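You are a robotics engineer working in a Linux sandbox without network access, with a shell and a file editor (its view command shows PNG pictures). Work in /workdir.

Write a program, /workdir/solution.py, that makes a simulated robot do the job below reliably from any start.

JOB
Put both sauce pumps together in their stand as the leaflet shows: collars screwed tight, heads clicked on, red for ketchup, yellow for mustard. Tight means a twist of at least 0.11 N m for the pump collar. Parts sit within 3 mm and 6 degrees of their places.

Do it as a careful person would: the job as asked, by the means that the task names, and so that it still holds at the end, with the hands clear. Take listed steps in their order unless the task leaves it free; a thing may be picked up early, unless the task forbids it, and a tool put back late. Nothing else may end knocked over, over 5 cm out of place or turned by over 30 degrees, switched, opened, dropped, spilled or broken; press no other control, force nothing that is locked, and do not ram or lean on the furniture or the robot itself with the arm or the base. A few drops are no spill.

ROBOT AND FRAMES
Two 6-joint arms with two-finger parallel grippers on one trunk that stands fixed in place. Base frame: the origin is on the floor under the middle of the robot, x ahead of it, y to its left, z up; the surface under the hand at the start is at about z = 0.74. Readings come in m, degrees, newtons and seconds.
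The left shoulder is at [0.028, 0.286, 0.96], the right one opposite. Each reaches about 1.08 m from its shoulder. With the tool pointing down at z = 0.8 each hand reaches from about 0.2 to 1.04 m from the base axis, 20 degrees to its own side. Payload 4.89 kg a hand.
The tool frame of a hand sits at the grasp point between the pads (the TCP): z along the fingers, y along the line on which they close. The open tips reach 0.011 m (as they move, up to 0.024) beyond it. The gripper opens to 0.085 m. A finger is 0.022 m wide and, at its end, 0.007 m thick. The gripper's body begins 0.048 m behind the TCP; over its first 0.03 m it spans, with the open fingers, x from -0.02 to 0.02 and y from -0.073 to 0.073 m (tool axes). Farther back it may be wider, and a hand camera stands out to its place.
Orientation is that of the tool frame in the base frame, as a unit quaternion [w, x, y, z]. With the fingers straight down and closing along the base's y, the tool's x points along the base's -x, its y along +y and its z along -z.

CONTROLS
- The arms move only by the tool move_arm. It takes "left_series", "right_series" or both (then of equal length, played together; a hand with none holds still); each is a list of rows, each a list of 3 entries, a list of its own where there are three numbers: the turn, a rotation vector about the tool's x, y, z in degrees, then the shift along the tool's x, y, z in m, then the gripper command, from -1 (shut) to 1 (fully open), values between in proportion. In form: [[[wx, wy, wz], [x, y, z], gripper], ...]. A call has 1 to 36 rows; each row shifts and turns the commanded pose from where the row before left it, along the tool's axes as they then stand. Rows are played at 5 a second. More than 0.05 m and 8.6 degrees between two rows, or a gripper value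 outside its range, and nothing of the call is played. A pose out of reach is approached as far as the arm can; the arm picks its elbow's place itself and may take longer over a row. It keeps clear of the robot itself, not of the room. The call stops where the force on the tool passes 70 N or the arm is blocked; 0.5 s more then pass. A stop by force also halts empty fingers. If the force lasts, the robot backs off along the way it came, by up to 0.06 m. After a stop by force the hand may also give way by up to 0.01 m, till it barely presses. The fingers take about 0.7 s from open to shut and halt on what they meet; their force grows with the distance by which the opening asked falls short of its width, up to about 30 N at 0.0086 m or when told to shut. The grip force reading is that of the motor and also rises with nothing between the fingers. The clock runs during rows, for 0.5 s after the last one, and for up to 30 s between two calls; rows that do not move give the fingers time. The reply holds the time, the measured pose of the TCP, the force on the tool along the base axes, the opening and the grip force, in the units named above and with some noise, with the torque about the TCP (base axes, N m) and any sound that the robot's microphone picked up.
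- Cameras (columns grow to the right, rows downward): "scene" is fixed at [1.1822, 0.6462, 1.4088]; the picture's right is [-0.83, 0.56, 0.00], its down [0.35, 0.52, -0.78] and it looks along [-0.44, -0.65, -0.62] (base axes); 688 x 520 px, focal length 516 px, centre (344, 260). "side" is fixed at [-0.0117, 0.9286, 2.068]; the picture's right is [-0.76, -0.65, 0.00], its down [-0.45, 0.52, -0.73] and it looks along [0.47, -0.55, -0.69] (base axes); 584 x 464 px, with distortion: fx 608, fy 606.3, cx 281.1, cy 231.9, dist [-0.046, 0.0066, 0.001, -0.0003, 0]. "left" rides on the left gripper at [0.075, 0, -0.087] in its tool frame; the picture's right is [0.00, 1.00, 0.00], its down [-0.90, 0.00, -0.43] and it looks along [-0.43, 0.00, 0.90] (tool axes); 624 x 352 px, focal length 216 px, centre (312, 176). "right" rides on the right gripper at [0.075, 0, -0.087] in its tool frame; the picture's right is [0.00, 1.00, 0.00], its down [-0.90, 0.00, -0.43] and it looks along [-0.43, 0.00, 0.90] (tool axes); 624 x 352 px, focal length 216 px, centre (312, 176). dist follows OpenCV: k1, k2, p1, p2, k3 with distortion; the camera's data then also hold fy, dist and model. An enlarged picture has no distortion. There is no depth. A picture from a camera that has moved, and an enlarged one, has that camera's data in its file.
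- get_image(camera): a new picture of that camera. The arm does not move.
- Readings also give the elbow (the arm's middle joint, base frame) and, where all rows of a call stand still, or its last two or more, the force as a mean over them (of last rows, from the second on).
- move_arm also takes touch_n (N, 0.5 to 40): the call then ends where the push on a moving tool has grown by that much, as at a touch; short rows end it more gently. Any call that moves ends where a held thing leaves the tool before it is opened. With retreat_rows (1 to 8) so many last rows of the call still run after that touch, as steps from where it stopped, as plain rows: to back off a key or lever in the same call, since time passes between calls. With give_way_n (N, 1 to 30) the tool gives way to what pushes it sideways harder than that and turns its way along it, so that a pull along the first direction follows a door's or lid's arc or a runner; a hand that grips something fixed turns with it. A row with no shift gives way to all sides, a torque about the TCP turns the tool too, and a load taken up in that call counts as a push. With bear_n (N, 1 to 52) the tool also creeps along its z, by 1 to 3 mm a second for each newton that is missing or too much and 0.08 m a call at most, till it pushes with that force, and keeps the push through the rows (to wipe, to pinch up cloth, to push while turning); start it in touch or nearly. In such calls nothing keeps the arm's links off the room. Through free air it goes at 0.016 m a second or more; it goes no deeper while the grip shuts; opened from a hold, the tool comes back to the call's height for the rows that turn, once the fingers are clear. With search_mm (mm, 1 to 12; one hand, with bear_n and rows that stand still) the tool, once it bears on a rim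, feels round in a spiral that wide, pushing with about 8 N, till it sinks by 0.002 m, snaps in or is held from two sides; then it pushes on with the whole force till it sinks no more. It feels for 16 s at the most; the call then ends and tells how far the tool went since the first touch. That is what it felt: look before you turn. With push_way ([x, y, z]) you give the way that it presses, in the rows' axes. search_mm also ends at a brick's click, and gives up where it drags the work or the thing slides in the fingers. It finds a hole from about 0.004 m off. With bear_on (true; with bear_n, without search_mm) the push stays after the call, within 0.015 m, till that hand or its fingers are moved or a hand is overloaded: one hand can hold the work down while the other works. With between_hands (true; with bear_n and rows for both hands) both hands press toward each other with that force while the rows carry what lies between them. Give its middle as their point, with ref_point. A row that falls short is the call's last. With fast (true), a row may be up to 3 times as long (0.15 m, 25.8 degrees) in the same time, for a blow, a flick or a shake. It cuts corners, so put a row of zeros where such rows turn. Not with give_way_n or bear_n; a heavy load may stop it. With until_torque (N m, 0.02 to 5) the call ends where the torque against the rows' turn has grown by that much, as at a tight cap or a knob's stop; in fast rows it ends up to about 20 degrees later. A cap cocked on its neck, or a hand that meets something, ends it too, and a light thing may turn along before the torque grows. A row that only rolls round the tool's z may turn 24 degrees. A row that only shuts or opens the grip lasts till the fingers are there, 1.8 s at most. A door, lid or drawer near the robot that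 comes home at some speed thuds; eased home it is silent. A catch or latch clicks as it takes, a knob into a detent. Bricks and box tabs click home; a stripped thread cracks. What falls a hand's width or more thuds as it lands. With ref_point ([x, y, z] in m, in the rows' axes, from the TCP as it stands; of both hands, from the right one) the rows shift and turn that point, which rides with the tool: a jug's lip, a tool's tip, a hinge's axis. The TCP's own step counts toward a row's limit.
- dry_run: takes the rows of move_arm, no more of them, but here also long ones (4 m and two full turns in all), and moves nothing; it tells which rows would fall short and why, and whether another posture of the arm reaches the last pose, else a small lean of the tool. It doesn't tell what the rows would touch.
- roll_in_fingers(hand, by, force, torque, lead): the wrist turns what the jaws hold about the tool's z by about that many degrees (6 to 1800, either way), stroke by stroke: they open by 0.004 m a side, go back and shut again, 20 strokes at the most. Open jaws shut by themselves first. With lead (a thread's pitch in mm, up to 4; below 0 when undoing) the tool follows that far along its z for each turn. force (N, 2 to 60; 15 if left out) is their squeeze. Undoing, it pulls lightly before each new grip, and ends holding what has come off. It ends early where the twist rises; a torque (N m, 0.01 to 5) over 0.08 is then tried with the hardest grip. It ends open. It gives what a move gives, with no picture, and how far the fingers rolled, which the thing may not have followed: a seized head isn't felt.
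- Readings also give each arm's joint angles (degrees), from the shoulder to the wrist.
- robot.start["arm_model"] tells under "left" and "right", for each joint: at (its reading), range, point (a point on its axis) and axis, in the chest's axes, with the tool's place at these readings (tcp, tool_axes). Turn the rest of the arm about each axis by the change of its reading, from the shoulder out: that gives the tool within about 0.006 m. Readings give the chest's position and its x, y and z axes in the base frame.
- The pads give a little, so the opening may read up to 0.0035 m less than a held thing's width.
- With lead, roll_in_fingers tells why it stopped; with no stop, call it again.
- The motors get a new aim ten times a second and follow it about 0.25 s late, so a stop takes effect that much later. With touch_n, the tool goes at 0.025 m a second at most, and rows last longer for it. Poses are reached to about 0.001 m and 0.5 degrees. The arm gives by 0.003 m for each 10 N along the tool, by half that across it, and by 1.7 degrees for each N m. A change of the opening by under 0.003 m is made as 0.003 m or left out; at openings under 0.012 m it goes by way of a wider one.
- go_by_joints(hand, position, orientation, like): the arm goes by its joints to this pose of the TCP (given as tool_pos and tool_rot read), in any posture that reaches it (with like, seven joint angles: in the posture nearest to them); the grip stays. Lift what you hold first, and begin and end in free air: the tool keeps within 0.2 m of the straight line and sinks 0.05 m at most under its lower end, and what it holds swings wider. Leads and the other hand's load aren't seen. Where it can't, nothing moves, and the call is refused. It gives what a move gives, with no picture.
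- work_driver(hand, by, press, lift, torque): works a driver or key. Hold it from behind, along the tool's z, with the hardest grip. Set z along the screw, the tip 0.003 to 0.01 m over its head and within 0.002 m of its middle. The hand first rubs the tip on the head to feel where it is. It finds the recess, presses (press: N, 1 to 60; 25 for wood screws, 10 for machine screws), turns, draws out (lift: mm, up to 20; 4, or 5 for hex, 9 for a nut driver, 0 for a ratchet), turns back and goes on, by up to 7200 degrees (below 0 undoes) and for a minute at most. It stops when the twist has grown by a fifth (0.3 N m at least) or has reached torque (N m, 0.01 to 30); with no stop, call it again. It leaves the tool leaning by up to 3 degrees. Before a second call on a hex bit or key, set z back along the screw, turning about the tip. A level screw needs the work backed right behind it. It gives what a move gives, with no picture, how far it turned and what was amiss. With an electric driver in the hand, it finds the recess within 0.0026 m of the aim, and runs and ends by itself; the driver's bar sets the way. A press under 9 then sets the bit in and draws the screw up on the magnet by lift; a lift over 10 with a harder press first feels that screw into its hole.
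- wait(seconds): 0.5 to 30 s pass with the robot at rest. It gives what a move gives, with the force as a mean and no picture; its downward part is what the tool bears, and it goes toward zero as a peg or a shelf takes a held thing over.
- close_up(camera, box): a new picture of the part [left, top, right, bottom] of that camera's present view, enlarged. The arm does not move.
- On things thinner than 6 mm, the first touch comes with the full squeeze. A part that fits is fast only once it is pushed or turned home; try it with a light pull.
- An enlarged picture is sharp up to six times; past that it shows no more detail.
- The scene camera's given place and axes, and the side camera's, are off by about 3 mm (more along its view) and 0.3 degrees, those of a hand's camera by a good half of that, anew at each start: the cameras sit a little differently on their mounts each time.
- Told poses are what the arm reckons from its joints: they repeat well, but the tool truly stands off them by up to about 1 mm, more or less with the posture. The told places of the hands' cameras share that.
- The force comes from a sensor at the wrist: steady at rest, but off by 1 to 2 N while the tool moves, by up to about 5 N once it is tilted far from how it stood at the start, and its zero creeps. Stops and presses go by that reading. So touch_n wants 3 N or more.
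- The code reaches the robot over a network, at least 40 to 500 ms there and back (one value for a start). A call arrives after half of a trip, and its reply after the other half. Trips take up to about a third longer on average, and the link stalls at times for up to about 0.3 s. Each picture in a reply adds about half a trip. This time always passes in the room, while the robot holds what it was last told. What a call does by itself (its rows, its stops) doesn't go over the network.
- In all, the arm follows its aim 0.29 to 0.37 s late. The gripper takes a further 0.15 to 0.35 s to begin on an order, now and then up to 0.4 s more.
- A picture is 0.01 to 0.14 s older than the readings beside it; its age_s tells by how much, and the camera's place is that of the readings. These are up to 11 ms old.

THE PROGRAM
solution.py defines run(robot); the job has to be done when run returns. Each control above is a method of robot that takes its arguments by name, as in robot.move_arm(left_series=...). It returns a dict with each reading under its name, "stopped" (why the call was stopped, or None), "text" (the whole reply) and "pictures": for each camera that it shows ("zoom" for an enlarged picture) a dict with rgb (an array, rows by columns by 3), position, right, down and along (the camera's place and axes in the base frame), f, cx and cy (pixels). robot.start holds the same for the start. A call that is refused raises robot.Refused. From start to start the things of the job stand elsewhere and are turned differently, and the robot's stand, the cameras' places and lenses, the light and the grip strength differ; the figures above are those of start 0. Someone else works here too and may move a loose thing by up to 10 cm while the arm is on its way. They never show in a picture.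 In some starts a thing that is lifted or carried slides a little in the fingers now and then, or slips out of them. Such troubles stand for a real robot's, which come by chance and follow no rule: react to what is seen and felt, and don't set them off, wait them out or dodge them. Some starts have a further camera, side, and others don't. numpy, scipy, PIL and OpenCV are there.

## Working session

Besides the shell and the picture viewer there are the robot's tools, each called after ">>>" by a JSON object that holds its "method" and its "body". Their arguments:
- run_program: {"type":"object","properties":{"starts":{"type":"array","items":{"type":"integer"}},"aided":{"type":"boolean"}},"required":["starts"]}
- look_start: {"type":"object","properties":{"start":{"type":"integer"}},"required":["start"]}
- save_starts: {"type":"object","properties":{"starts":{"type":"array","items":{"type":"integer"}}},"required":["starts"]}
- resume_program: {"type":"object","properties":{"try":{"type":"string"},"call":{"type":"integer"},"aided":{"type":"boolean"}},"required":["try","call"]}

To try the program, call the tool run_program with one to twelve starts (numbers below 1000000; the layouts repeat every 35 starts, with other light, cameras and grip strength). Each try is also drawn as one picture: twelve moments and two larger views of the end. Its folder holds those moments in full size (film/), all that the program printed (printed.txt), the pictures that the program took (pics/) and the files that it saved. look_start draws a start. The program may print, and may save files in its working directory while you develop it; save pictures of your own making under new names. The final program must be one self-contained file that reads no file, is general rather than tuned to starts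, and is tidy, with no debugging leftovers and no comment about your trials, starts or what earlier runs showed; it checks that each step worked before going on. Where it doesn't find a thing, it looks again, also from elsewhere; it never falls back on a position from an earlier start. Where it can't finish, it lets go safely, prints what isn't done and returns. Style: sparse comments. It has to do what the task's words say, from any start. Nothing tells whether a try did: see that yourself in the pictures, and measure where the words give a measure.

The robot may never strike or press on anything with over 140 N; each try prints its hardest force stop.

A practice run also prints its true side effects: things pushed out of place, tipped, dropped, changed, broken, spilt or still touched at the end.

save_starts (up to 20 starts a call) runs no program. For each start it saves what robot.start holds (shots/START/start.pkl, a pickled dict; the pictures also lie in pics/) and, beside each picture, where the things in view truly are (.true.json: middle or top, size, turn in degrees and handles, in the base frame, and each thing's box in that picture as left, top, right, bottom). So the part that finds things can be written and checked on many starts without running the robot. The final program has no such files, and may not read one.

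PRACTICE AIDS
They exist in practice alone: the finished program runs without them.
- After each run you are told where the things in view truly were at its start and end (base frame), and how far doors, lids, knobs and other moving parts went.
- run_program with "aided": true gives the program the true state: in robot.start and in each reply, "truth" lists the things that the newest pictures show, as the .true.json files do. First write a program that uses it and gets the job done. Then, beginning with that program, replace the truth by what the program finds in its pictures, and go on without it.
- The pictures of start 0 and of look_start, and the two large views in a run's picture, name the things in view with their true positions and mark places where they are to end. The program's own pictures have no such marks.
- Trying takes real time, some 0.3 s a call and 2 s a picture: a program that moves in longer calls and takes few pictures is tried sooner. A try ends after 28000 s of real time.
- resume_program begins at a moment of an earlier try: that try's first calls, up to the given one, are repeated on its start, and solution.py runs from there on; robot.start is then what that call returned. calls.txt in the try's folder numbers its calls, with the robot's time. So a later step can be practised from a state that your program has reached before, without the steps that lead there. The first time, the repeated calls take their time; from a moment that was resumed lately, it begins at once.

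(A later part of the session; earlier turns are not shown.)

>>> {"method": "run_program", "body": {"starts": [1424,1425,1426,1427,1428,1429,1430,1431,1432,1433,1434,1435]}}

```text
start 1424: the program ran to its end; ended at 972 s after 393 calls; force stops 0; side effects: none; picture: runs/051_start1424/film.png
truly, at the start (base frame, m): sauce pump stand middle [0.712, 0.116, 0.765], turned -92.0 degrees; sauce jar middle [0.895, 0.527, 0.788], turned -68.0 degrees; steel jar cover middle [0.88, 0.325, 0.759], turned -90.0 degrees; pump barrel middle [0.727, 0.341, 0.801], turned 16.0 degrees; valve ball middle [0.724, 0.402, 0.756], turned 70.0 degrees; pump spring middle [0.912, 0.398, 0.773], turned 93.0 degrees; pump plunger middle [0.735, 0.275, 0.787], turned 32.0 degrees; sauce jar middle [0.927, -0.315, 0.788], turned 22.0 degrees; steel jar cover middle [0.879, -0.116, 0.759], turned -89.0 degrees; pump barrel middle [0.627, -0.294, 0.758], turned 162.0 degrees; valve ball middle [0.873, -0.218, 0.756], turned -36.0 degrees; pump spring middle [0.737, -0.109, 0.773], turned 107.0 degrees; pump plunger middle [0.806, -0.102, 0.787], turned -56.0 degrees; pump collar middle [0.668, 0.376, 0.756], turned -94.0 degrees; red pump head middle [0.697, 0.489, 0.759], turned -169.0 degrees; pump collar middle [0.701, -0.311, 0.754], turned 36.0 degrees
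truly, at the end (base frame, m): sauce pump stand middle [0.712, 0.116, 0.765], turned -92.0 degrees; sauce jar middle [0.715, 0.176, 0.79], turned -151.0 degrees; steel jar cover middle [0.714, 0.176, 0.838], turned -90.0 degrees; pump barrel middle [0.714, 0.176, 0.817], turned 72.0 degrees; valve ball middle [0.714, 0.176, 0.777], turned 40.0 degrees; pump spring middle [0.714, 0.176, 0.812], turned 81.0 degrees; pump plunger middle [0.714, 0.176, 0.876], turned -29.0 degrees; sauce jar middle [0.71, 0.056, 0.79], turned 121.0 degrees; steel jar cover middle [0.71, 0.056, 0.838], turned -73.0 degrees; pump barrel middle [0.709, 0.056, 0.817], turned -27.0 degrees; valve ball middle [0.71, 0.055, 0.777], turned -112.0 degrees; pump spring middle [0.709, 0.056, 0.812], turned -150.0 degrees; pump plunger middle [0.708, 0.056, 0.876], turned 51.0 degrees; pump collar middle [0.714, 0.176, 0.867], turned -88.0 degrees; red pump head middle [0.698, 0.177, 0.916], turned -92.0 degrees; pump collar middle [0.709, 0.056, 0.867], turned 14.0 degrees
Both pumps are assembled.

start 1425: the program ran to its end; ended at 1044 s after 449 calls; force stops 0; side effects: none; picture: runs/051_start1425/film.png
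truly, at the start (base frame, m): sauce pump stand middle [0.774, -0.016, 0.765], turned -89.0 degrees; sauce jar middle [0.915, 0.424, 0.788], turned 152.0 degrees; steel jar cover middle [0.848, 0.229, 0.759], turned -174.0 degrees; pump barrel middle [0.775, 0.36, 0.801], turned -90.0 degrees; valve ball middle [0.666, 0.333, 0.756], turned -160.0 degrees; pump spring middle [0.681, 0.434, 0.75], turned 179.0 degrees; pump plunger middle [0.714, 0.112, 0.752], turned -1.0 degrees; sauce jar middle [0.949, -0.379, 0.789], turned -36.0 degrees; steel jar cover middle [0.88, -0.225, 0.759], turned -90.0 degrees; pump barrel middle [0.653, -0.09, 0.758], turned -71.0 degrees; valve ball middle [0.673, -0.399, 0.756], turned -121.0 degrees; pump spring middle [0.804, -0.231, 0.773], turned -60.0 degrees; pump plunger middle [0.805, -0.304, 0.787], turned 26.0 degrees; pump collar middle [0.681, 0.247, 0.756], turned -132.0 degrees; red pump head middle [0.736, 0.431, 0.754], turned -176.0 degrees; pump collar middle [0.82, -0.42, 0.753], turned -78.0 degrees
truly, at the end (base frame, m): sauce pump stand middle [0.774, -0.016, 0.765], turned -89.0 degrees; sauce jar middle [0.773, 0.044, 0.79], turned 62.0 degrees; steel jar cover middle [0.773, 0.045, 0.838], turned -175.0 degrees; pump barrel middle [0.773, 0.044, 0.817], turned -104.0 degrees; valve ball middle [0.774, 0.044, 0.777], turned 149.0 degrees; pump spring middle [0.773, 0.044, 0.812], turned 121.0 degrees; pump plunger middle [0.773, 0.045, 0.876], turned -43.0 degrees; sauce jar middle [0.776, -0.076, 0.79], turned -7.0 degrees; steel jar cover middle [0.776, -0.076, 0.838], turned -135.0 degrees; pump barrel middle [0.776, -0.076, 0.817], turned -168.0 degrees; valve ball middle [0.775, -0.076, 0.777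], turned -35.0 degrees; pump spring middle [0.776, -0.076, 0.812], turned 93.0 degrees; pump plunger middle [0.776, -0.076, 0.876], turned 163.0 degrees; pump collar middle [0.773, 0.044, 0.867], turned -121.0 degrees; red pump head middle [0.757, 0.045, 0.916], turned -89.0 degrees; pump collar middle [0.776, -0.076, 0.867], turned -2.0 degrees
Mishap: the spring has slipped out.
Mishap: the head could not be taken.
Both pumps are assembled.

start 1426: the program ran to its end; ended at 1381 s after 634 calls; force stops 0; side effects: none; picture: runs/051_start1426/film.png
truly, at the start (base frame, m): sauce pump stand middle [0.773, -0.099, 0.765], turned -115.0 degrees; sauce jar middle [0.935, 0.287, 0.79], turned -178.0 degrees; steel jar cover middle [0.93, 0.125, 0.759], turned -90.0 degrees; pump barrel middle [0.841, 0.293, 0.801], turned 170.0 degrees; valve ball middle [0.825, 0.15, 0.756], turned 126.0 degrees; pump spring middle [0.81, 0.089, 0.773], turned 41.0 degrees; pump plunger middle [0.777, 0.197, 0.787], turned -38.0 degrees; sauce jar middle [0.967, -0.459, 0.79], turned 47.0 degrees; steel jar cover middle [0.93, -0.325, 0.759], turned -90.0 degrees; pump barrel middle [0.84, -0.566, 0.758], turned -100.0 degrees; valve ball middle [0.786, -0.417, 0.756], turned -58.0 degrees; pump spring middle [0.842, -0.348, 0.773], turned 64.0 degrees; pump plunger middle [0.712, -0.283, 0.787], turned -116.0 degrees; pump collar middle [0.718, 0.188, 0.756], turned -165.0 degrees; red pump head middle [0.683, 0.301, 0.754], turned -98.0 degrees; pump collar middle [0.699, -0.398, 0.755], turned -18.0 degrees
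truly, at the end (base frame, m): sauce pump stand middle [0.773, -0.099, 0.765], turned -115.0 degrees; sauce jar middle [0.8, -0.044, 0.79], turned 109.0 degrees; steel jar cover middle [0.799, -0.044, 0.838], turned -103.0 degrees; pump barrel middle [0.8, -0.045, 0.817], turned 152.0 degrees; valve ball middle [0.799, -0.045, 0.777], turned 141.0 degrees; pump spring middle [0.799, -0.045, 0.812], turned 30.0 degrees; pump plunger middle [0.799, -0.044, 0.876], turned -69.0 degrees; sauce jar middle [0.748, -0.155, 0.79], turned 138.0 degrees; steel jar cover middle [0.747, -0.155, 0.838], turned -124.0 degrees; pump barrel middle [0.748, -0.154, 0.817], turned 133.0 degrees; valve ball middle [0.748, -0.154, 0.777], turned -30.0 degrees; pump spring middle [0.748, -0.155, 0.812], turned 95.0 degrees; pump plunger middle [0.747, -0.155, 0.876], turned -84.0 degrees; pump collar middle [0.8, -0.045, 0.867], turned 112.0 degrees; red pump head middle [0.81, -0.031, 0.915], turned 140.0 degrees; pump collar middle [0.748, -0.154, 0.867], turned -8.0 degrees
Mishap: the collar has slipped out.
Mishap: the head could not be taken.
Mishap: the head could not be taken.
Mishap: the head could not be taken.
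Mishap: the head could not be taken.
Mishap: the head could not be taken.
Both pumps are assembled.

start 1427: the program ran to its end; ended at 1195 s after 493 calls; force stops 0; side effects: none; picture: runs/051_start1427/film.png
truly, at the start (base frame, m): sauce pump stand middle [0.712, 0.097, 0.765], turned -11.0 degrees; sauce jar middle [0.934, 0.495, 0.79], turned 42.0 degrees; steel jar cover middle [0.93, 0.325, 0.759], turned -90.0 degrees; pump barrel middle [0.79, 0.475, 0.801], turned 161.0 degrees; valve ball middle [0.805, 0.364, 0.756], turned 39.0 degrees; pump spring middle [1.019, 0.403, 0.75], turned -90.0 degrees; pump plunger middle [0.725, 0.558, 0.748], turned -18.0 degrees; sauce jar middle [0.999, -0.29, 0.789], turned -144.0 degrees; steel jar cover middle [0.93, -0.125, 0.759], turned -90.0 degrees; pump barrel middle [0.859, -0.261, 0.801], turned 105.0 degrees; valve ball middle [0.896, -0.21, 0.756], turned -110.0 degrees; pump spring middle [0.915, -0.051, 0.765], turned 21.0 degrees; pump plunger middle [0.803, -0.128, 0.787], turned 4.0 degrees; pump collar middle [0.709, 0.288, 0.756], turned -180.0 degrees; red pump head middle [0.718, 0.399, 0.759], turned 77.0 degrees; pump collar middle [0.699, -0.119, 0.755], turned 59.0 degrees
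truly, at the end (base frame, m): sauce pump stand middle [0.712, 0.097, 0.765], turned -11.0 degrees; sauce jar middle [0.653, 0.109, 0.79], turned -63.0 degrees; steel jar cover middle [0.653, 0.109, 0.838], turned -87.0 degrees; pump barrel middle [0.653, 0.109, 0.817], turned 134.0 degrees; valve ball middle [0.652, 0.11, 0.777], turned -24.0 degrees; pump spring middle [0.653, 0.109, 0.812], turned 73.0 degrees; pump plunger middle [0.654, 0.109, 0.876], turned -132.0 degrees; sauce jar middle [0.77, 0.084, 0.79], turned -100.0 degrees; steel jar cover middle [0.77, 0.085, 0.838], turned -76.0 degrees; pump barrel middle [0.771, 0.086, 0.817], turned 119.0 degrees; valve ball middle [0.771, 0.086, 0.777], turned -154.0 degrees; pump spring middle [0.771, 0.086, 0.812], turned 58.0 degrees; pump plunger middle [0.771, 0.086, 0.876], turned 124.0 degrees; pump collar middle [0.653, 0.109, 0.867], turned -176.0 degrees; red pump head middle [0.651, 0.092, 0.916], turned -11.0 degrees; pump collar middle [0.771, 0.086, 0.867], turned 91.0 degrees
Mishap: the spring could not be taken.
Mishap: the head could not be lined up as it was held.
Both pumps are assembled.

start 1428: the program ran to its end; ended at 1016 s after 419 calls; force stops 0; side effects: none; picture: runs/051_start1428/film.png
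truly, at the start (base frame, m): sauce pump stand middle [0.734, 0.085, 0.765], turned -93.0 degrees; sauce jar middle [0.892, 0.493, 0.79], turned 50.0 degrees; steel jar cover middle [0.88, 0.325, 0.759], turned -90.0 degrees; pump barrel middle [0.692, 0.57, 0.758], turned -11.0 degrees; valve ball middle [0.747, 0.363, 0.756], turned 16.0 degrees; pump spring middle [0.622, 0.312, 0.75], turned 80.0 degrees; pump plunger middle [0.802, 0.371, 0.787], turned -112.0 degrees; sauce jar middle [0.949, -0.261, 0.789], turned -11.0 degrees; steel jar cover middle [0.883, -0.094, 0.759], turned 80.0 degrees; pump barrel middle [0.706, -0.083, 0.801], turned 11.0 degrees; valve ball middle [0.647, -0.137, 0.748], turned 50.0 degrees; pump spring middle [0.729, -0.317, 0.765], turned -102.0 degrees; pump plunger middle [0.855, -0.234, 0.787], turned 53.0 degrees; pump collar middle [0.671, 0.389, 0.756], turned -93.0 degrees; red pump head middle [0.697, 0.302, 0.759], turned 168.0 degrees; pump collar middle [0.716, -0.192, 0.756], turned -106.0 degrees
truly, at the end (base frame, m): sauce pump stand middle [0.734, 0.085, 0.765], turned -93.0 degrees; sauce jar middle [0.739, 0.144, 0.79], turned -25.0 degrees; steel jar cover middle [0.739, 0.144, 0.838], turned 165.0 degrees; pump barrel middle [0.738, 0.145, 0.817], turned 129.0 degrees; valve ball middle [0.739, 0.145, 0.777], turned -21.0 degrees; pump spring middle [0.739, 0.145, 0.812], turned 132.0 degrees; pump plunger middle [0.739, 0.145, 0.876], turned -143.0 degrees; sauce jar middle [0.732, 0.024, 0.79], turned 40.0 degrees; steel jar cover middle [0.732, 0.024, 0.838], turned 123.0 degrees; pump barrel middle [0.731, 0.024, 0.817], turned 0.0 degrees; valve ball middle [0.731, 0.024, 0.777], turned 80.0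 degrees; pump spring middle [0.731, 0.024, 0.812], turned 52.0 degrees; pump plunger middle [0.731, 0.023, 0.876], turned -51.0 degrees; pump collar middle [0.738, 0.145, 0.867], turned -85.0 degrees; red pump head middle [0.723, 0.146, 0.916], turned -93.0 degrees; pump collar middle [0.731, 0.024, 0.867], turned -139.0 degrees
Mishap: the cover could not be taken.
Both pumps are assembled.

start 1429: the program ran to its end; ended at 1016 s after 439 calls; force stops 0; side effects: none; picture: runs/051_start1429/film.png
truly, at the start (base frame, m): sauce pump stand middle [0.671, -0.018, 0.765], turned -178.0 degrees; sauce jar middle [0.888, 0.381, 0.79], turned 145.0 degrees; steel jar cover middle [0.88, 0.225, 0.759], turned -90.0 degrees; pump barrel middle [0.775, 0.36, 0.801], turned -90.0 degrees; valve ball middle [0.69, 0.314, 0.756], turned -22.0 degrees; pump spring middle [0.75, 0.291, 0.773], turned 62.0 degrees; pump plunger middle [0.658, 0.457, 0.748], turned 16.0 degrees; sauce jar middle [0.918, -0.403, 0.79], turned -132.0 degrees; steel jar cover middle [0.88, -0.225, 0.759], turned -90.0 degrees; pump barrel middle [0.775, -0.36, 0.801], turned -90.0 degrees; valve ball middle [0.666, -0.153, 0.748], turned 143.0 degrees; pump spring middle [0.705, -0.121, 0.75], turned 173.0 degrees; pump plunger middle [0.785, -0.111, 0.752], turned 176.0 degrees; pump collar middle [0.65, 0.233, 0.755], turned -6.0 degrees; red pump head middle [0.693, 0.355, 0.759], turned -90.0 degrees; pump collar middle [0.674, -0.26, 0.756], turned 6.0 degrees
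truly, at the end (base frame, m): sauce pump stand middle [0.671, -0.018, 0.765], turned -178.0 degrees; sauce jar middle [0.732, -0.016, 0.79], turned 57.0 degrees; steel jar cover middle [0.733, -0.016, 0.838], turned -30.0 degrees; pump barrel middle [0.732, -0.016, 0.817], turned -58.0 degrees; valve ball middle [0.732, -0.016, 0.777], turned -73.0 degrees; pump spring middle [0.612, -0.021, 0.812], turned -36.0 degrees; pump plunger middle [0.733, -0.015, 0.876], turned 151.0 degrees; sauce jar middle [0.61, -0.022, 0.79], turned -25.0 degrees; steel jar cover middle [0.611, -0.021, 0.838], turned 33.0 degrees; pump barrel middle [0.611, -0.021, 0.817], turned -48.0 degrees; valve ball middle [0.611, -0.021, 0.777], turned 75.0 degrees; pump spring middle [0.732, -0.015, 0.812], turned -103.0 degrees; pump plunger middle [0.612, -0.02, 0.876], turned -121.0 degrees; pump collar middle [0.732, -0.016, 0.867], turned -38.0 degrees; red pump head middle [0.733, 0.002, 0.916], turned -179.0 degrees; pump collar middle [0.611, -0.021, 0.867], turned -80.0 degrees
Mishap: the spring is not where it was.
Both pumps are assembled.

start 1430: the program ran to its end; ended at 1419 s after 711 calls; force stops 0; side effects: none; picture: runs/051_start1430/film.png
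truly, at the start (base frame, m): sauce pump stand middle [0.873, 0.057, 0.765], turned 84.0 degrees; sauce jar middle [0.635, -0.304, 0.79], turned -87.0 degrees; steel jar cover middle [0.67, -0.175, 0.759], turned 90.0 degrees; pump barrel middle [0.775, -0.31, 0.801], turned 90.0 degrees; valve ball middle [0.81, -0.168, 0.756], turned 77.0 degrees; pump spring middle [0.837, -0.224, 0.773], turned 19.0 degrees; pump plunger middle [0.724, -0.422, 0.748], turned -170.0 degrees; sauce jar middle [0.639, 0.413, 0.79], turned -26.0 degrees; steel jar cover middle [0.67, 0.275, 0.759], turned 90.0 degrees; pump barrel middle [0.856, 0.238, 0.801], turned 170.0 degrees; valve ball middle [0.74, 0.275, 0.756], turned 67.0 degrees; pump spring middle [0.862, 0.409, 0.773], turned -105.0 degrees; pump plunger middle [0.744, 0.514, 0.748], turned 10.0 degrees; pump collar middle [0.883, -0.162, 0.756], turned -130.0 degrees; red pump head middle [0.828, -0.328, 0.759], turned -179.0 degrees; pump collar middle [0.805, 0.465, 0.754], turned -93.0 degrees
truly, at the end (base frame, m): sauce pump stand middle [0.873, 0.057, 0.765], turned 84.0 degrees; sauce jar middle [0.867, -0.002, 0.79], turned 50.0 degrees; steel jar cover middle [0.867, -0.002, 0.838], turned 170.0 degrees; pump barrel middle [0.867, -0.003, 0.817], turned 152.0 degrees; valve ball middle [0.867, -0.003, 0.777], turned 106.0 degrees; pump spring middle [0.868, -0.002, 0.812], turned 61.0 degrees; pump plunger middle [0.868, -0.002, 0.876], turned -101.0 degrees; sauce jar middle [0.881, 0.117, 0.79], turned -103.0 degrees; steel jar cover middle [0.88, 0.118, 0.838], turned 175.0 degrees; pump barrel middle [0.88, 0.117, 0.817], turned 115.0 degrees; valve ball middle [0.88, 0.117, 0.777], turned 38.0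 degrees; pump spring middle [0.88, 0.118, 0.812], turned -154.0 degrees; pump plunger middle [0.88, 0.118, 0.876], turned 68.0 degrees; pump collar middle [0.867, -0.003, 0.867], turned -80.0 degrees; red pump head middle [0.885, -0.004, 0.916], turned 82.0 degrees; pump collar middle [0.88, 0.117, 0.867], turned 167.0 degrees
Mishap: the plunger does not sit right.
Mishap: the plunger is not where it was.
Mishap: the plunger is not where it was.
Mishap: the plunger cannot be taken as it lies.
Mishap: the plunger is not where it was.
Both pumps are assembled.

start 1431: the program ran to its end; ended at 1160 s after 509 calls; force stops 0; side effects: none; picture: runs/051_start1431/film.png
truly, at the start (base frame, m): sauce pump stand middle [0.765, 0.01, 0.765], turned -94.0 degrees; sauce jar middle [0.944, 0.403, 0.79], turned 67.0 degrees; steel jar cover middle [0.88, 0.225, 0.759], turned -90.0 degrees; pump barrel middle [0.612, 0.326, 0.758], turned -143.0 degrees; valve ball middle [0.811, 0.23, 0.756], turned -174.0 degrees; pump spring middle [0.736, 0.318, 0.773], turned -176.0 degrees; pump plunger middle [0.807, 0.35, 0.787], turned 13.0 degrees; sauce jar middle [0.926, -0.408, 0.79], turned 3.0 degrees; steel jar cover middle [0.846, -0.196, 0.759], turned 1.0 degrees; pump barrel middle [0.695, -0.158, 0.801], turned -118.0 degrees; valve ball middle [0.791, -0.31, 0.756], turned -71.0 degrees; pump spring middle [0.667, -0.418, 0.765], turned 73.0 degrees; pump plunger middle [0.73, -0.387, 0.787], turned -3.0 degrees; pump collar middle [0.65, 0.163, 0.753], turned -51.0 degrees; red pump head middle [0.647, 0.362, 0.759], turned -77.0 degrees; pump collar middle [0.701, -0.271, 0.756], turned -90.0 degrees
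truly, at the end (base frame, m): sauce pump stand middle [0.765, 0.01, 0.765], turned -94.0 degrees; sauce jar middle [0.77, 0.07, 0.79], turned 7.0 degrees; steel jar cover middle [0.77, 0.071, 0.838], turned -168.0 degrees; pump barrel middle [0.77, 0.071, 0.817], turned 13.0 degrees; valve ball middle [0.77, 0.071, 0.777], turned 173.0 degrees; pump spring middle [0.77, 0.071, 0.812], turned -155.0 degrees; pump plunger middle [0.77, 0.07, 0.876], turned 29.0 degrees; sauce jar middle [0.763, -0.05, 0.79], turned 108.0 degrees; steel jar cover middle [0.762, -0.051, 0.838], turned 117.0 degrees; pump barrel middle [0.761, -0.05, 0.817], turned -136.0 degrees; valve ball middle [0.761, -0.05, 0.777], turned -141.0 degrees; pump spring middle [0.761, -0.05, 0.812], turned 40.0 degrees; pump plunger middle [0.761, -0.051, 0.876], turned 134.0 degrees; pump collar middle [0.77, 0.071, 0.867], turned -101.0 degrees; red pump head middle [0.754, 0.071, 0.916], turned -94.0 degrees; pump collar middle [0.761, -0.05, 0.867], turned -66.0 degrees
Mishap: the left arm was stopped on its way.
Mishap: the cover has slipped out.
Mishap: the cover has slipped out.
Mishap: the plunger has slipped out.
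Mishap: the collar is not where it was.
Both pumps are assembled.

start 1432: the program ran to its end; ended at 1009 s after 427 calls; force stops 0; side effects: none; picture: runs/051_start1432/film.png
truly, at the start (base frame, m): sauce pump stand middle [0.761, 0.001, 0.765], turned -96.0 degrees; sauce jar middle [0.965, 0.374, 0.79], turned -46.0 degrees; steel jar cover middle [0.93, 0.225, 0.759], turned -90.0 degrees; pump barrel middle [0.652, 0.34, 0.758], turned 159.0 degrees; valve ball middle [0.784, 0.171, 0.756], turned -144.0 degrees; pump spring middle [0.837, 0.242, 0.773], turned -100.0 degrees; pump plunger middle [0.853, 0.193, 0.787], turned -82.0 degrees; sauce jar middle [0.981, -0.365, 0.79], turned -130.0 degrees; steel jar cover middle [0.93, -0.225, 0.759], turned -90.0 degrees; pump barrel middle [0.761, -0.461, 0.758], turned 105.0 degrees; valve ball middle [0.783, -0.397, 0.756], turned 134.0 degrees; pump spring middle [0.708, -0.197, 0.773], turned 42.0 degrees; pump plunger middle [0.853, -0.165, 0.787], turned -85.0 degrees; pump collar middle [0.735, 0.235, 0.756], turned 104.0 degrees; red pump head middle [0.684, 0.393, 0.753], turned -126.0 degrees; pump collar middle [0.779, -0.224, 0.756], turned -96.0 degrees
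truly, at the end (base frame, m): sauce pump stand middle [0.761, 0.001, 0.765], turned -96.0 degrees; sauce jar middle [0.766, 0.06, 0.79], turned -122.0 degrees; steel jar cover middle [0.766, 0.06, 0.838], turned -151.0 degrees; pump barrel middle [0.767, 0.06, 0.817], turned -116.0 degrees; valve ball middle [0.767, 0.06, 0.777], turned 171.0 degrees; pump spring middle [0.767, 0.06, 0.812], turned -90.0 degrees; pump plunger middle [0.767, 0.06, 0.876], turned -54.0 degrees; sauce jar middle [0.755, -0.06, 0.79], turned -25.0 degrees; steel jar cover middle [0.755, -0.06, 0.838], turned -30.0 degrees; pump barrel middle [0.754, -0.059, 0.817], turned -175.0 degrees; valve ball middle [0.755, -0.059, 0.777], turned 164.0 degrees; pump spring middle [0.754, -0.059, 0.812], turned 37.0 degrees; pump plunger middle [0.754, -0.058, 0.876], turned -85.0 degrees; pump collar middle [0.767, 0.06, 0.867], turned 145.0 degrees; red pump head middle [0.751, 0.061, 0.916], turned -96.0 degrees; pump collar middle [0.754, -0.059, 0.867], turned -60.0 degrees
Mishap: the cover could not be taken.
Both pumps are assembled.

start 1433: the program ran to its end; ended at 924 s after 388 calls; force stops 0; side effects: none; picture: runs/051_start1433/film.png
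truly, at the start (base frame, m): sauce pump stand middle [0.811, 0.117, 0.765], turned -91.0 degrees; sauce jar middle [1.0, 0.494, 0.789], turned -125.0 degrees; steel jar cover middle [0.914, 0.352, 0.759], turned 99.0 degrees; pump barrel middle [0.763, 0.29, 0.801], turned 173.0 degrees; valve ball middle [0.707, 0.253, 0.748], turned 64.0 degrees; pump spring middle [0.826, 0.278, 0.773], turned -36.0 degrees; pump plunger middle [0.809, 0.355, 0.787], turned 47.0 degrees; sauce jar middle [0.931, -0.235, 0.79], turned -89.0 degrees; steel jar cover middle [0.929, -0.12, 0.759], turned -89.0 degrees; pump barrel middle [0.839, -0.061, 0.801], turned 119.0 degrees; valve ball middle [0.779, -0.082, 0.756], turned 15.0 degrees; pump spring middle [0.767, -0.302, 0.773], turned 3.0 degrees; pump plunger middle [0.829, -0.154, 0.787], turned -23.0 degrees; pump collar middle [0.733, 0.387, 0.756], turned 140.0 degrees; red pump head middle [0.698, 0.495, 0.753], turned 33.0 degrees; pump collar middle [0.722, -0.171, 0.756], turned -178.0 degrees
truly, at the end (base frame, m): sauce pump stand middle [0.811, 0.117, 0.765], turned -91.0 degrees; sauce jar middle [0.811, 0.177, 0.79], turned -178.0 degrees; steel jar cover middle [0.811, 0.177, 0.838], turned 83.0 degrees; pump barrel middle [0.812, 0.177, 0.817], turned -162.0 degrees; valve ball middle [0.812, 0.177, 0.777], turned 151.0 degrees; pump spring middle [0.812, 0.177, 0.812], turned -110.0 degrees; pump plunger middle [0.812, 0.177, 0.876], turned -39.0 degrees; sauce jar middle [0.809, 0.057, 0.79], turned -30.0 degrees; steel jar cover middle [0.809, 0.058, 0.838], turned -59.0 degrees; pump barrel middle [0.809, 0.057, 0.817], turned 148.0 degrees; valve ball middle [0.809, 0.058, 0.777], turned -31.0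 degrees; pump spring middle [0.809, 0.057, 0.812], turned 20.0 degrees; pump plunger middle [0.809, 0.058, 0.876], turned -10.0 degrees; pump collar middle [0.812, 0.177, 0.867], turned 119.0 degrees; red pump head middle [0.796, 0.177, 0.916], turned -91.0 degrees; pump collar middle [0.809, 0.057, 0.867], turned -175.0 degrees
Both pumps are assembled.

start 1434: the program ran to its end; ended at 1006 s after 456 calls; force stops 0; side effects: none; picture: runs/051_start1434/film.png
truly, at the start (base frame, m): sauce pump stand middle [0.734, -0.119, 0.765], turned -90.0 degrees; sauce jar middle [0.695, 0.289, 0.79], turned 89.0 degrees; steel jar cover middle [0.88, 0.125, 0.759], turned -90.0 degrees; pump barrel middle [0.869, 0.354, 0.758], turned 50.0 degrees; valve ball middle [0.775, 0.055, 0.748], turned -70.0 degrees; pump spring middle [0.864, 0.218, 0.773], turned -23.0 degrees; pump plunger middle [0.801, 0.195, 0.787], turned 118.0 degrees; sauce jar middle [0.839, -0.485, 0.79], turned 103.0 degrees; steel jar cover middle [0.868, -0.315, 0.759], turned -11.0 degrees; pump barrel middle [0.657, -0.506, 0.801], turned -23.0 degrees; valve ball middle [0.671, -0.427, 0.756], turned -105.0 degrees; pump spring middle [0.625, -0.367, 0.75], turned -73.0 degrees; pump plunger middle [0.758, -0.498, 0.787], turned -81.0 degrees; pump collar middle [0.884, 0.297, 0.756], turned -34.0 degrees; red pump head middle [0.712, 0.104, 0.76], turned -125.0 degrees; pump collar middle [0.735, -0.419, 0.756], turned -127.0 degrees
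truly, at the end (base frame, m): sauce pump stand middle [0.734, -0.119, 0.765], turned -90.0 degrees; sauce jar middle [0.733, -0.058, 0.79], turned -17.0 degrees; steel jar cover middle [0.734, -0.058, 0.838], turned -138.0 degrees; pump barrel middle [0.735, -0.058, 0.817], turned -28.0 degrees; valve ball middle [0.736, -0.058, 0.777], turned -6.0 degrees; pump spring middle [0.735, -0.058, 0.812], turned 114.0 degrees; pump plunger middle [0.736, -0.058, 0.876], turned 30.0 degrees; sauce jar middle [0.734, -0.179, 0.79], turned -122.0 degrees; steel jar cover middle [0.733, -0.178, 0.838], turned 64.0 degrees; pump barrel middle [0.734, -0.179, 0.817], turned -15.0 degrees; valve ball middle [0.735, -0.179, 0.777], turned 159.0 degrees; pump spring middle [0.734, -0.178, 0.812], turned -104.0 degrees; pump plunger middle [0.735, -0.178, 0.876], turned -18.0 degrees; pump collar middle [0.735, -0.058, 0.867], turned -56.0 degrees; red pump head middle [0.719, -0.058, 0.916], turned -90.0 degrees; pump collar middle [0.734, -0.179, 0.867], turned -106.0 degrees
Mishap: the right arm was stopped on its way.
Both pumps are assembled.

start 1435: the program ran to its end; ended at 909 s after 396 calls; force stops 0; side effects: none; picture: runs/051_start1435/film.png
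truly, at the start (base frame, m): sauce pump stand middle [0.755, -0.042, 0.765], turned -107.0 degrees; sauce jar middle [0.965, 0.309, 0.79], turned 76.0 degrees; steel jar cover middle [0.93, 0.175, 0.759], turned -90.0 degrees; pump barrel middle [0.803, 0.284, 0.801], turned 2.0 degrees; valve ball middle [0.814, 0.201, 0.756], turned -21.0 degrees; pump spring middle [0.846, 0.344, 0.773], turned -174.0 degrees; pump plunger middle [0.858, 0.27, 0.787], turned -95.0 degrees; sauce jar middle [0.977, -0.455, 0.79], turned -55.0 degrees; steel jar cover middle [0.928, -0.266, 0.759], turned -15.0 degrees; pump barrel middle [0.843, -0.443, 0.801], turned 75.0 degrees; valve ball middle [0.831, -0.205, 0.748], turned -21.0 degrees; pump spring middle [0.666, -0.456, 0.75], turned 79.0 degrees; pump plunger middle [0.807, -0.168, 0.748], turned 1.0 degrees; pump collar middle [0.696, 0.241, 0.754], turned 86.0 degrees; red pump head middle [0.732, 0.329, 0.759], turned -91.0 degrees; pump collar middle [0.72, -0.319, 0.756], turned 151.0 degrees
truly, at the end (base frame, m): sauce pump stand middle [0.755, -0.042, 0.765], turned -107.0 degrees; sauce jar middle [0.773, 0.016, 0.79], turned 1.0 degrees; steel jar cover middle [0.773, 0.016, 0.838], turned -75.0 degrees; pump barrel middle [0.773, 0.016, 0.817], turned 16.0 degrees; valve ball middle [0.773, 0.015, 0.777], turned 31.0 degrees; pump spring middle [0.773, 0.015, 0.812], turned 131.0 degrees; pump plunger middle [0.772, 0.015, 0.876], turned 173.0 degrees; sauce jar middle [0.737, -0.1, 0.79], turned 49.0 degrees; steel jar cover middle [0.737, -0.101, 0.838], turned -60.0 degrees; pump barrel middle [0.737, -0.1, 0.817], turned 48.0 degrees; valve ball middle [0.737, -0.1, 0.777], turned -85.0 degrees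; pump spring middle [0.737, -0.099, 0.812], turned -15.0 degrees; pump plunger middle [0.736, -0.099, 0.876], turned -64.0 degrees; pump collar middle [0.773, 0.016, 0.867], turned 95.0 degrees; red pump head middle [0.756, 0.02, 0.916], turned -107.0 degrees; pump collar middle [0.737, -0.1, 0.867], turned 141.0 degrees
Both pumps are assembled.
```

View /workdir/runs/051_start1426/film.png

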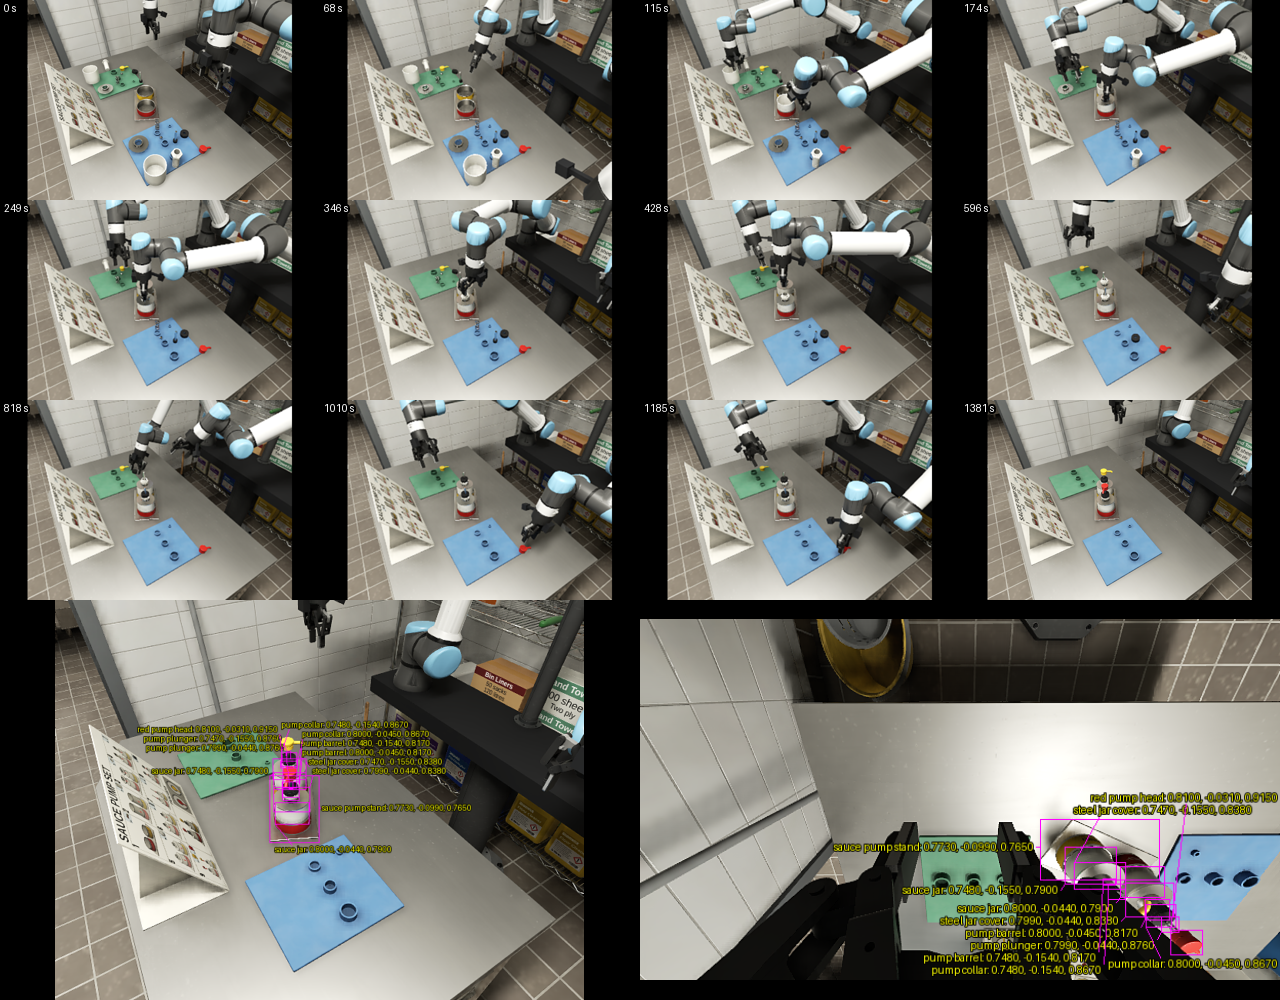

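```bash
cd /workdir; ls runs/051_start1426; awk '$2>880' runs/051_start1426/calls.txt | awk '{printf "%s:%s:%s ", $1,$2,substr($4,1,1)} END {print ""}'; cat dev/pics.py
```

```text
calls.txt
film
film.png
pics
printed.txt
solution.py
374:881.9:m 375:883.4:m 376:890.8:m 377:892.1:m 378:894.3:m 379:901.4:m 380:902.9:m 381:910.4:m 382:911.7:m 383:914.1:m 384:923.8:m 385:925.2:m 386:926.8:m 387:928.3:m 388:929.9:m 389:932.2:m 390:934.0:m 391:936.7:m 392:936.9:c 393:940.7:m 394:941.0:c 395:944.8:m 396:945.0:c 397:945.7:c 398:949.4:m 399:951.6:m 400:953.1:m 401:954.6:m 402:956.9:m 403:958.3:m 404:958.5:c 405:962.4:m 406:962.7:c 407:963.4:c 408:967.3:m 409:969.9:m 410:971.0:m 411:972.5:m 412:974.8:m 413:976.1:m 414:976.4:c 415:980.2:m 416:980.5:c 417:981.2:c 418:984.9:m 419:987.1:m 420:988.4:m 421:989.9:m 422:992.4:m 423:993.7:m 424:994.0:c 425:998.0:m 426:998.3:c 427:1004.3:m 428:1009.7:m 429:1010.0:c 430:1014.1:m 431:1014.4:c 432:1017.2:m 433:1020.9:m 434:1022.0:m 435:1024.5:m 436:1028.8:m 437:1032.3:m 438:1032.6:c 439:1033.0:c 440:1035.5:m 441:1035.8:c 442:1036.2:c 443:1039.5:m 444:1039.8:c 445:1040.2:c 446:1043.4:m 447:1043.6:c 448:1044.1:c 449:1046.5:m 450:1046.8:c 451:1047.3:c 452:1049.6:m 453:1049.8:c 454:1050.3:c 455:1053.4:m 456:1053.7:c 457:1054.1:c 458:1057.3:m 459:1057.5:c 460:1058.0:c 461:1065.8:m 462:1069.2:m 463:1069.5:c 464:1072.8:m 465:1073.1:c 466:1076.0:m 467:1079.5:m 468:1080.7:m 469:1083.2:m 470:1086.4:m 471:1089.5:m 472:1089.8:c 473:1090.2:c 474:1092.6:m 475:1092.8:c 476:1093.2:c 477:1096.4:m 478:1096.7:c 479:1097.1:c 480:1100.5:m 481:1100.8:c 482:1101.2:c 483:1103.5:m 484:1103.8:c 485:1104.2:c 486:1106.5:m 487:1106.8:c 488:1107.2:c 489:1109.6:m 490:1109.9:c 491:1110.3:c 492:1112.7:m 493:1112.9:c 494:1113.3:c 495:1119.5:m 496:1123.3:m 497:1123.6:c 498:1127.2:m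 499:1130.7:m 500:1131.8:m 501:1134.6:m 502:1138.2:m 503:1141.2:m 504:1141.4:c 505:1141.9:c 506:1144.1:m 507:1144.4:c 508:1144.8:c 509:1148.0:m 510:1148.2:c 511:1148.7:c 512:1151.9:m 513:1152.1:c 514:1152.6:c 515:1155.7:m 516:1156.0:c 517:1156.4:c 518:1159.8:m 519:1160.1:c 520:1160.6:c 521:1163.0:m 522:1163.3:c 523:1163.7:c 524:1166.1:m 525:1166.4:c 526:1166.8:c 527:1174.2:m 528:1178.0:m 529:1178.3:c 530:1181.3:m 531:1185.0:m 532:1186.1:m 533:1188.8:m 534:1192.3:m 535:1195.7:m 536:1196.0:c 537:1196.4:c 538:1198.7:m 539:1198.9:c 540:1199.4:c 541:1202.5:m 542:1202.8:c 543:1203.2:c 544:1206.4:m 545:1206.7:c 546:1207.2:c 547:1209.6:m 548:1209.8:c 549:1210.2:c 550:1212.5:m 551:1212.8:c 552:1213.3:c 553:1216.4:m 554:1216.7:c 555:1217.1:c 556:1220.3:m 557:1220.6:c 558:1221.0:c 559:1227.5:m 560:1230.9:m 561:1231.1:c 562:1234.9:m 563:1235.2:c 564:1238.1:m 565:1241.8:m 566:1242.9:m 567:1245.6:m 568:1249.8:m 569:1253.0:m 570:1253.2:c 571:1253.7:c 572:1255.9:m 573:1256.2:c 574:1256.6:c 575:1259.8:m 576:1260.1:c 577:1260.5:c 578:1263.7:m 579:1264.0:c 580:1264.4:c 581:1266.9:m 582:1267.2:c 583:1267.6:c 584:1270.0:m 585:1270.2:c 586:1270.7:c 587:1273.1:m 588:1273.3:c 589:1273.8:c 590:1276.1:m 591:1276.4:c 592:1276.8:c 593:1284.0:m 594:1287.8:m 595:1288.1:c 596:1291.5:m 597:1296.1:m 598:1298.5:m 599:1301.6:m 600:1306.7:m 601:1308.8:m 602:1309.1:c 603:1309.5:c 604:1312.4:m 605:1312.7:c 606:1313.1:c 607:1315.9:m 608:1316.2:c 609:1316.7:c 610:1321.1:m 611:1324.8:m 612:1327.1:m 613:1329.7:m 614:1329.9:c 615:1330.3:c 616:1334.9:m 617:1341.1:m 618:1341.4:c 619:1343.7:m 620:1348.0:m 621:1350.2:m 622:1353.3:m 623:1357.0:m 624:1359.3:m 625:1359.6:c 626:1360.0:c 627:1364.9:m 628:1368.6:m 629:1371.0:m 630:1373.4:m 631:1373.7:c 632:1374.1:c 633:1378.0:m 634:1381.0:m 
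exec(open('/workdir/dev/off.py').read())
run=sys.argv[1]; ims=[]
for c in map(int,sys.argv[2:]):
    p=picture_of(run,c); im=cv2.resize(p['rgb'],(468,264),interpolation=cv2.INTER_AREA)
    cv2.putText(im,str(c),(4,16),0,0.55,(255,0,255),2); ims.append(im)
while len(ims)%3: ims.append(ims[0]*0)
cv2.imwrite('/tmp/m.png',np.vstack([np.hstack(ims[i:i+3]) for i in range(0,len(ims),3)])[...,::-1])
```

```bash
cd /workdir && python3 dev/pics.py 051_start1426 429 431 463 465 497 529 563 595 602 603 605 606 608 609 614 615 631 632
```

```text
(no output)
```

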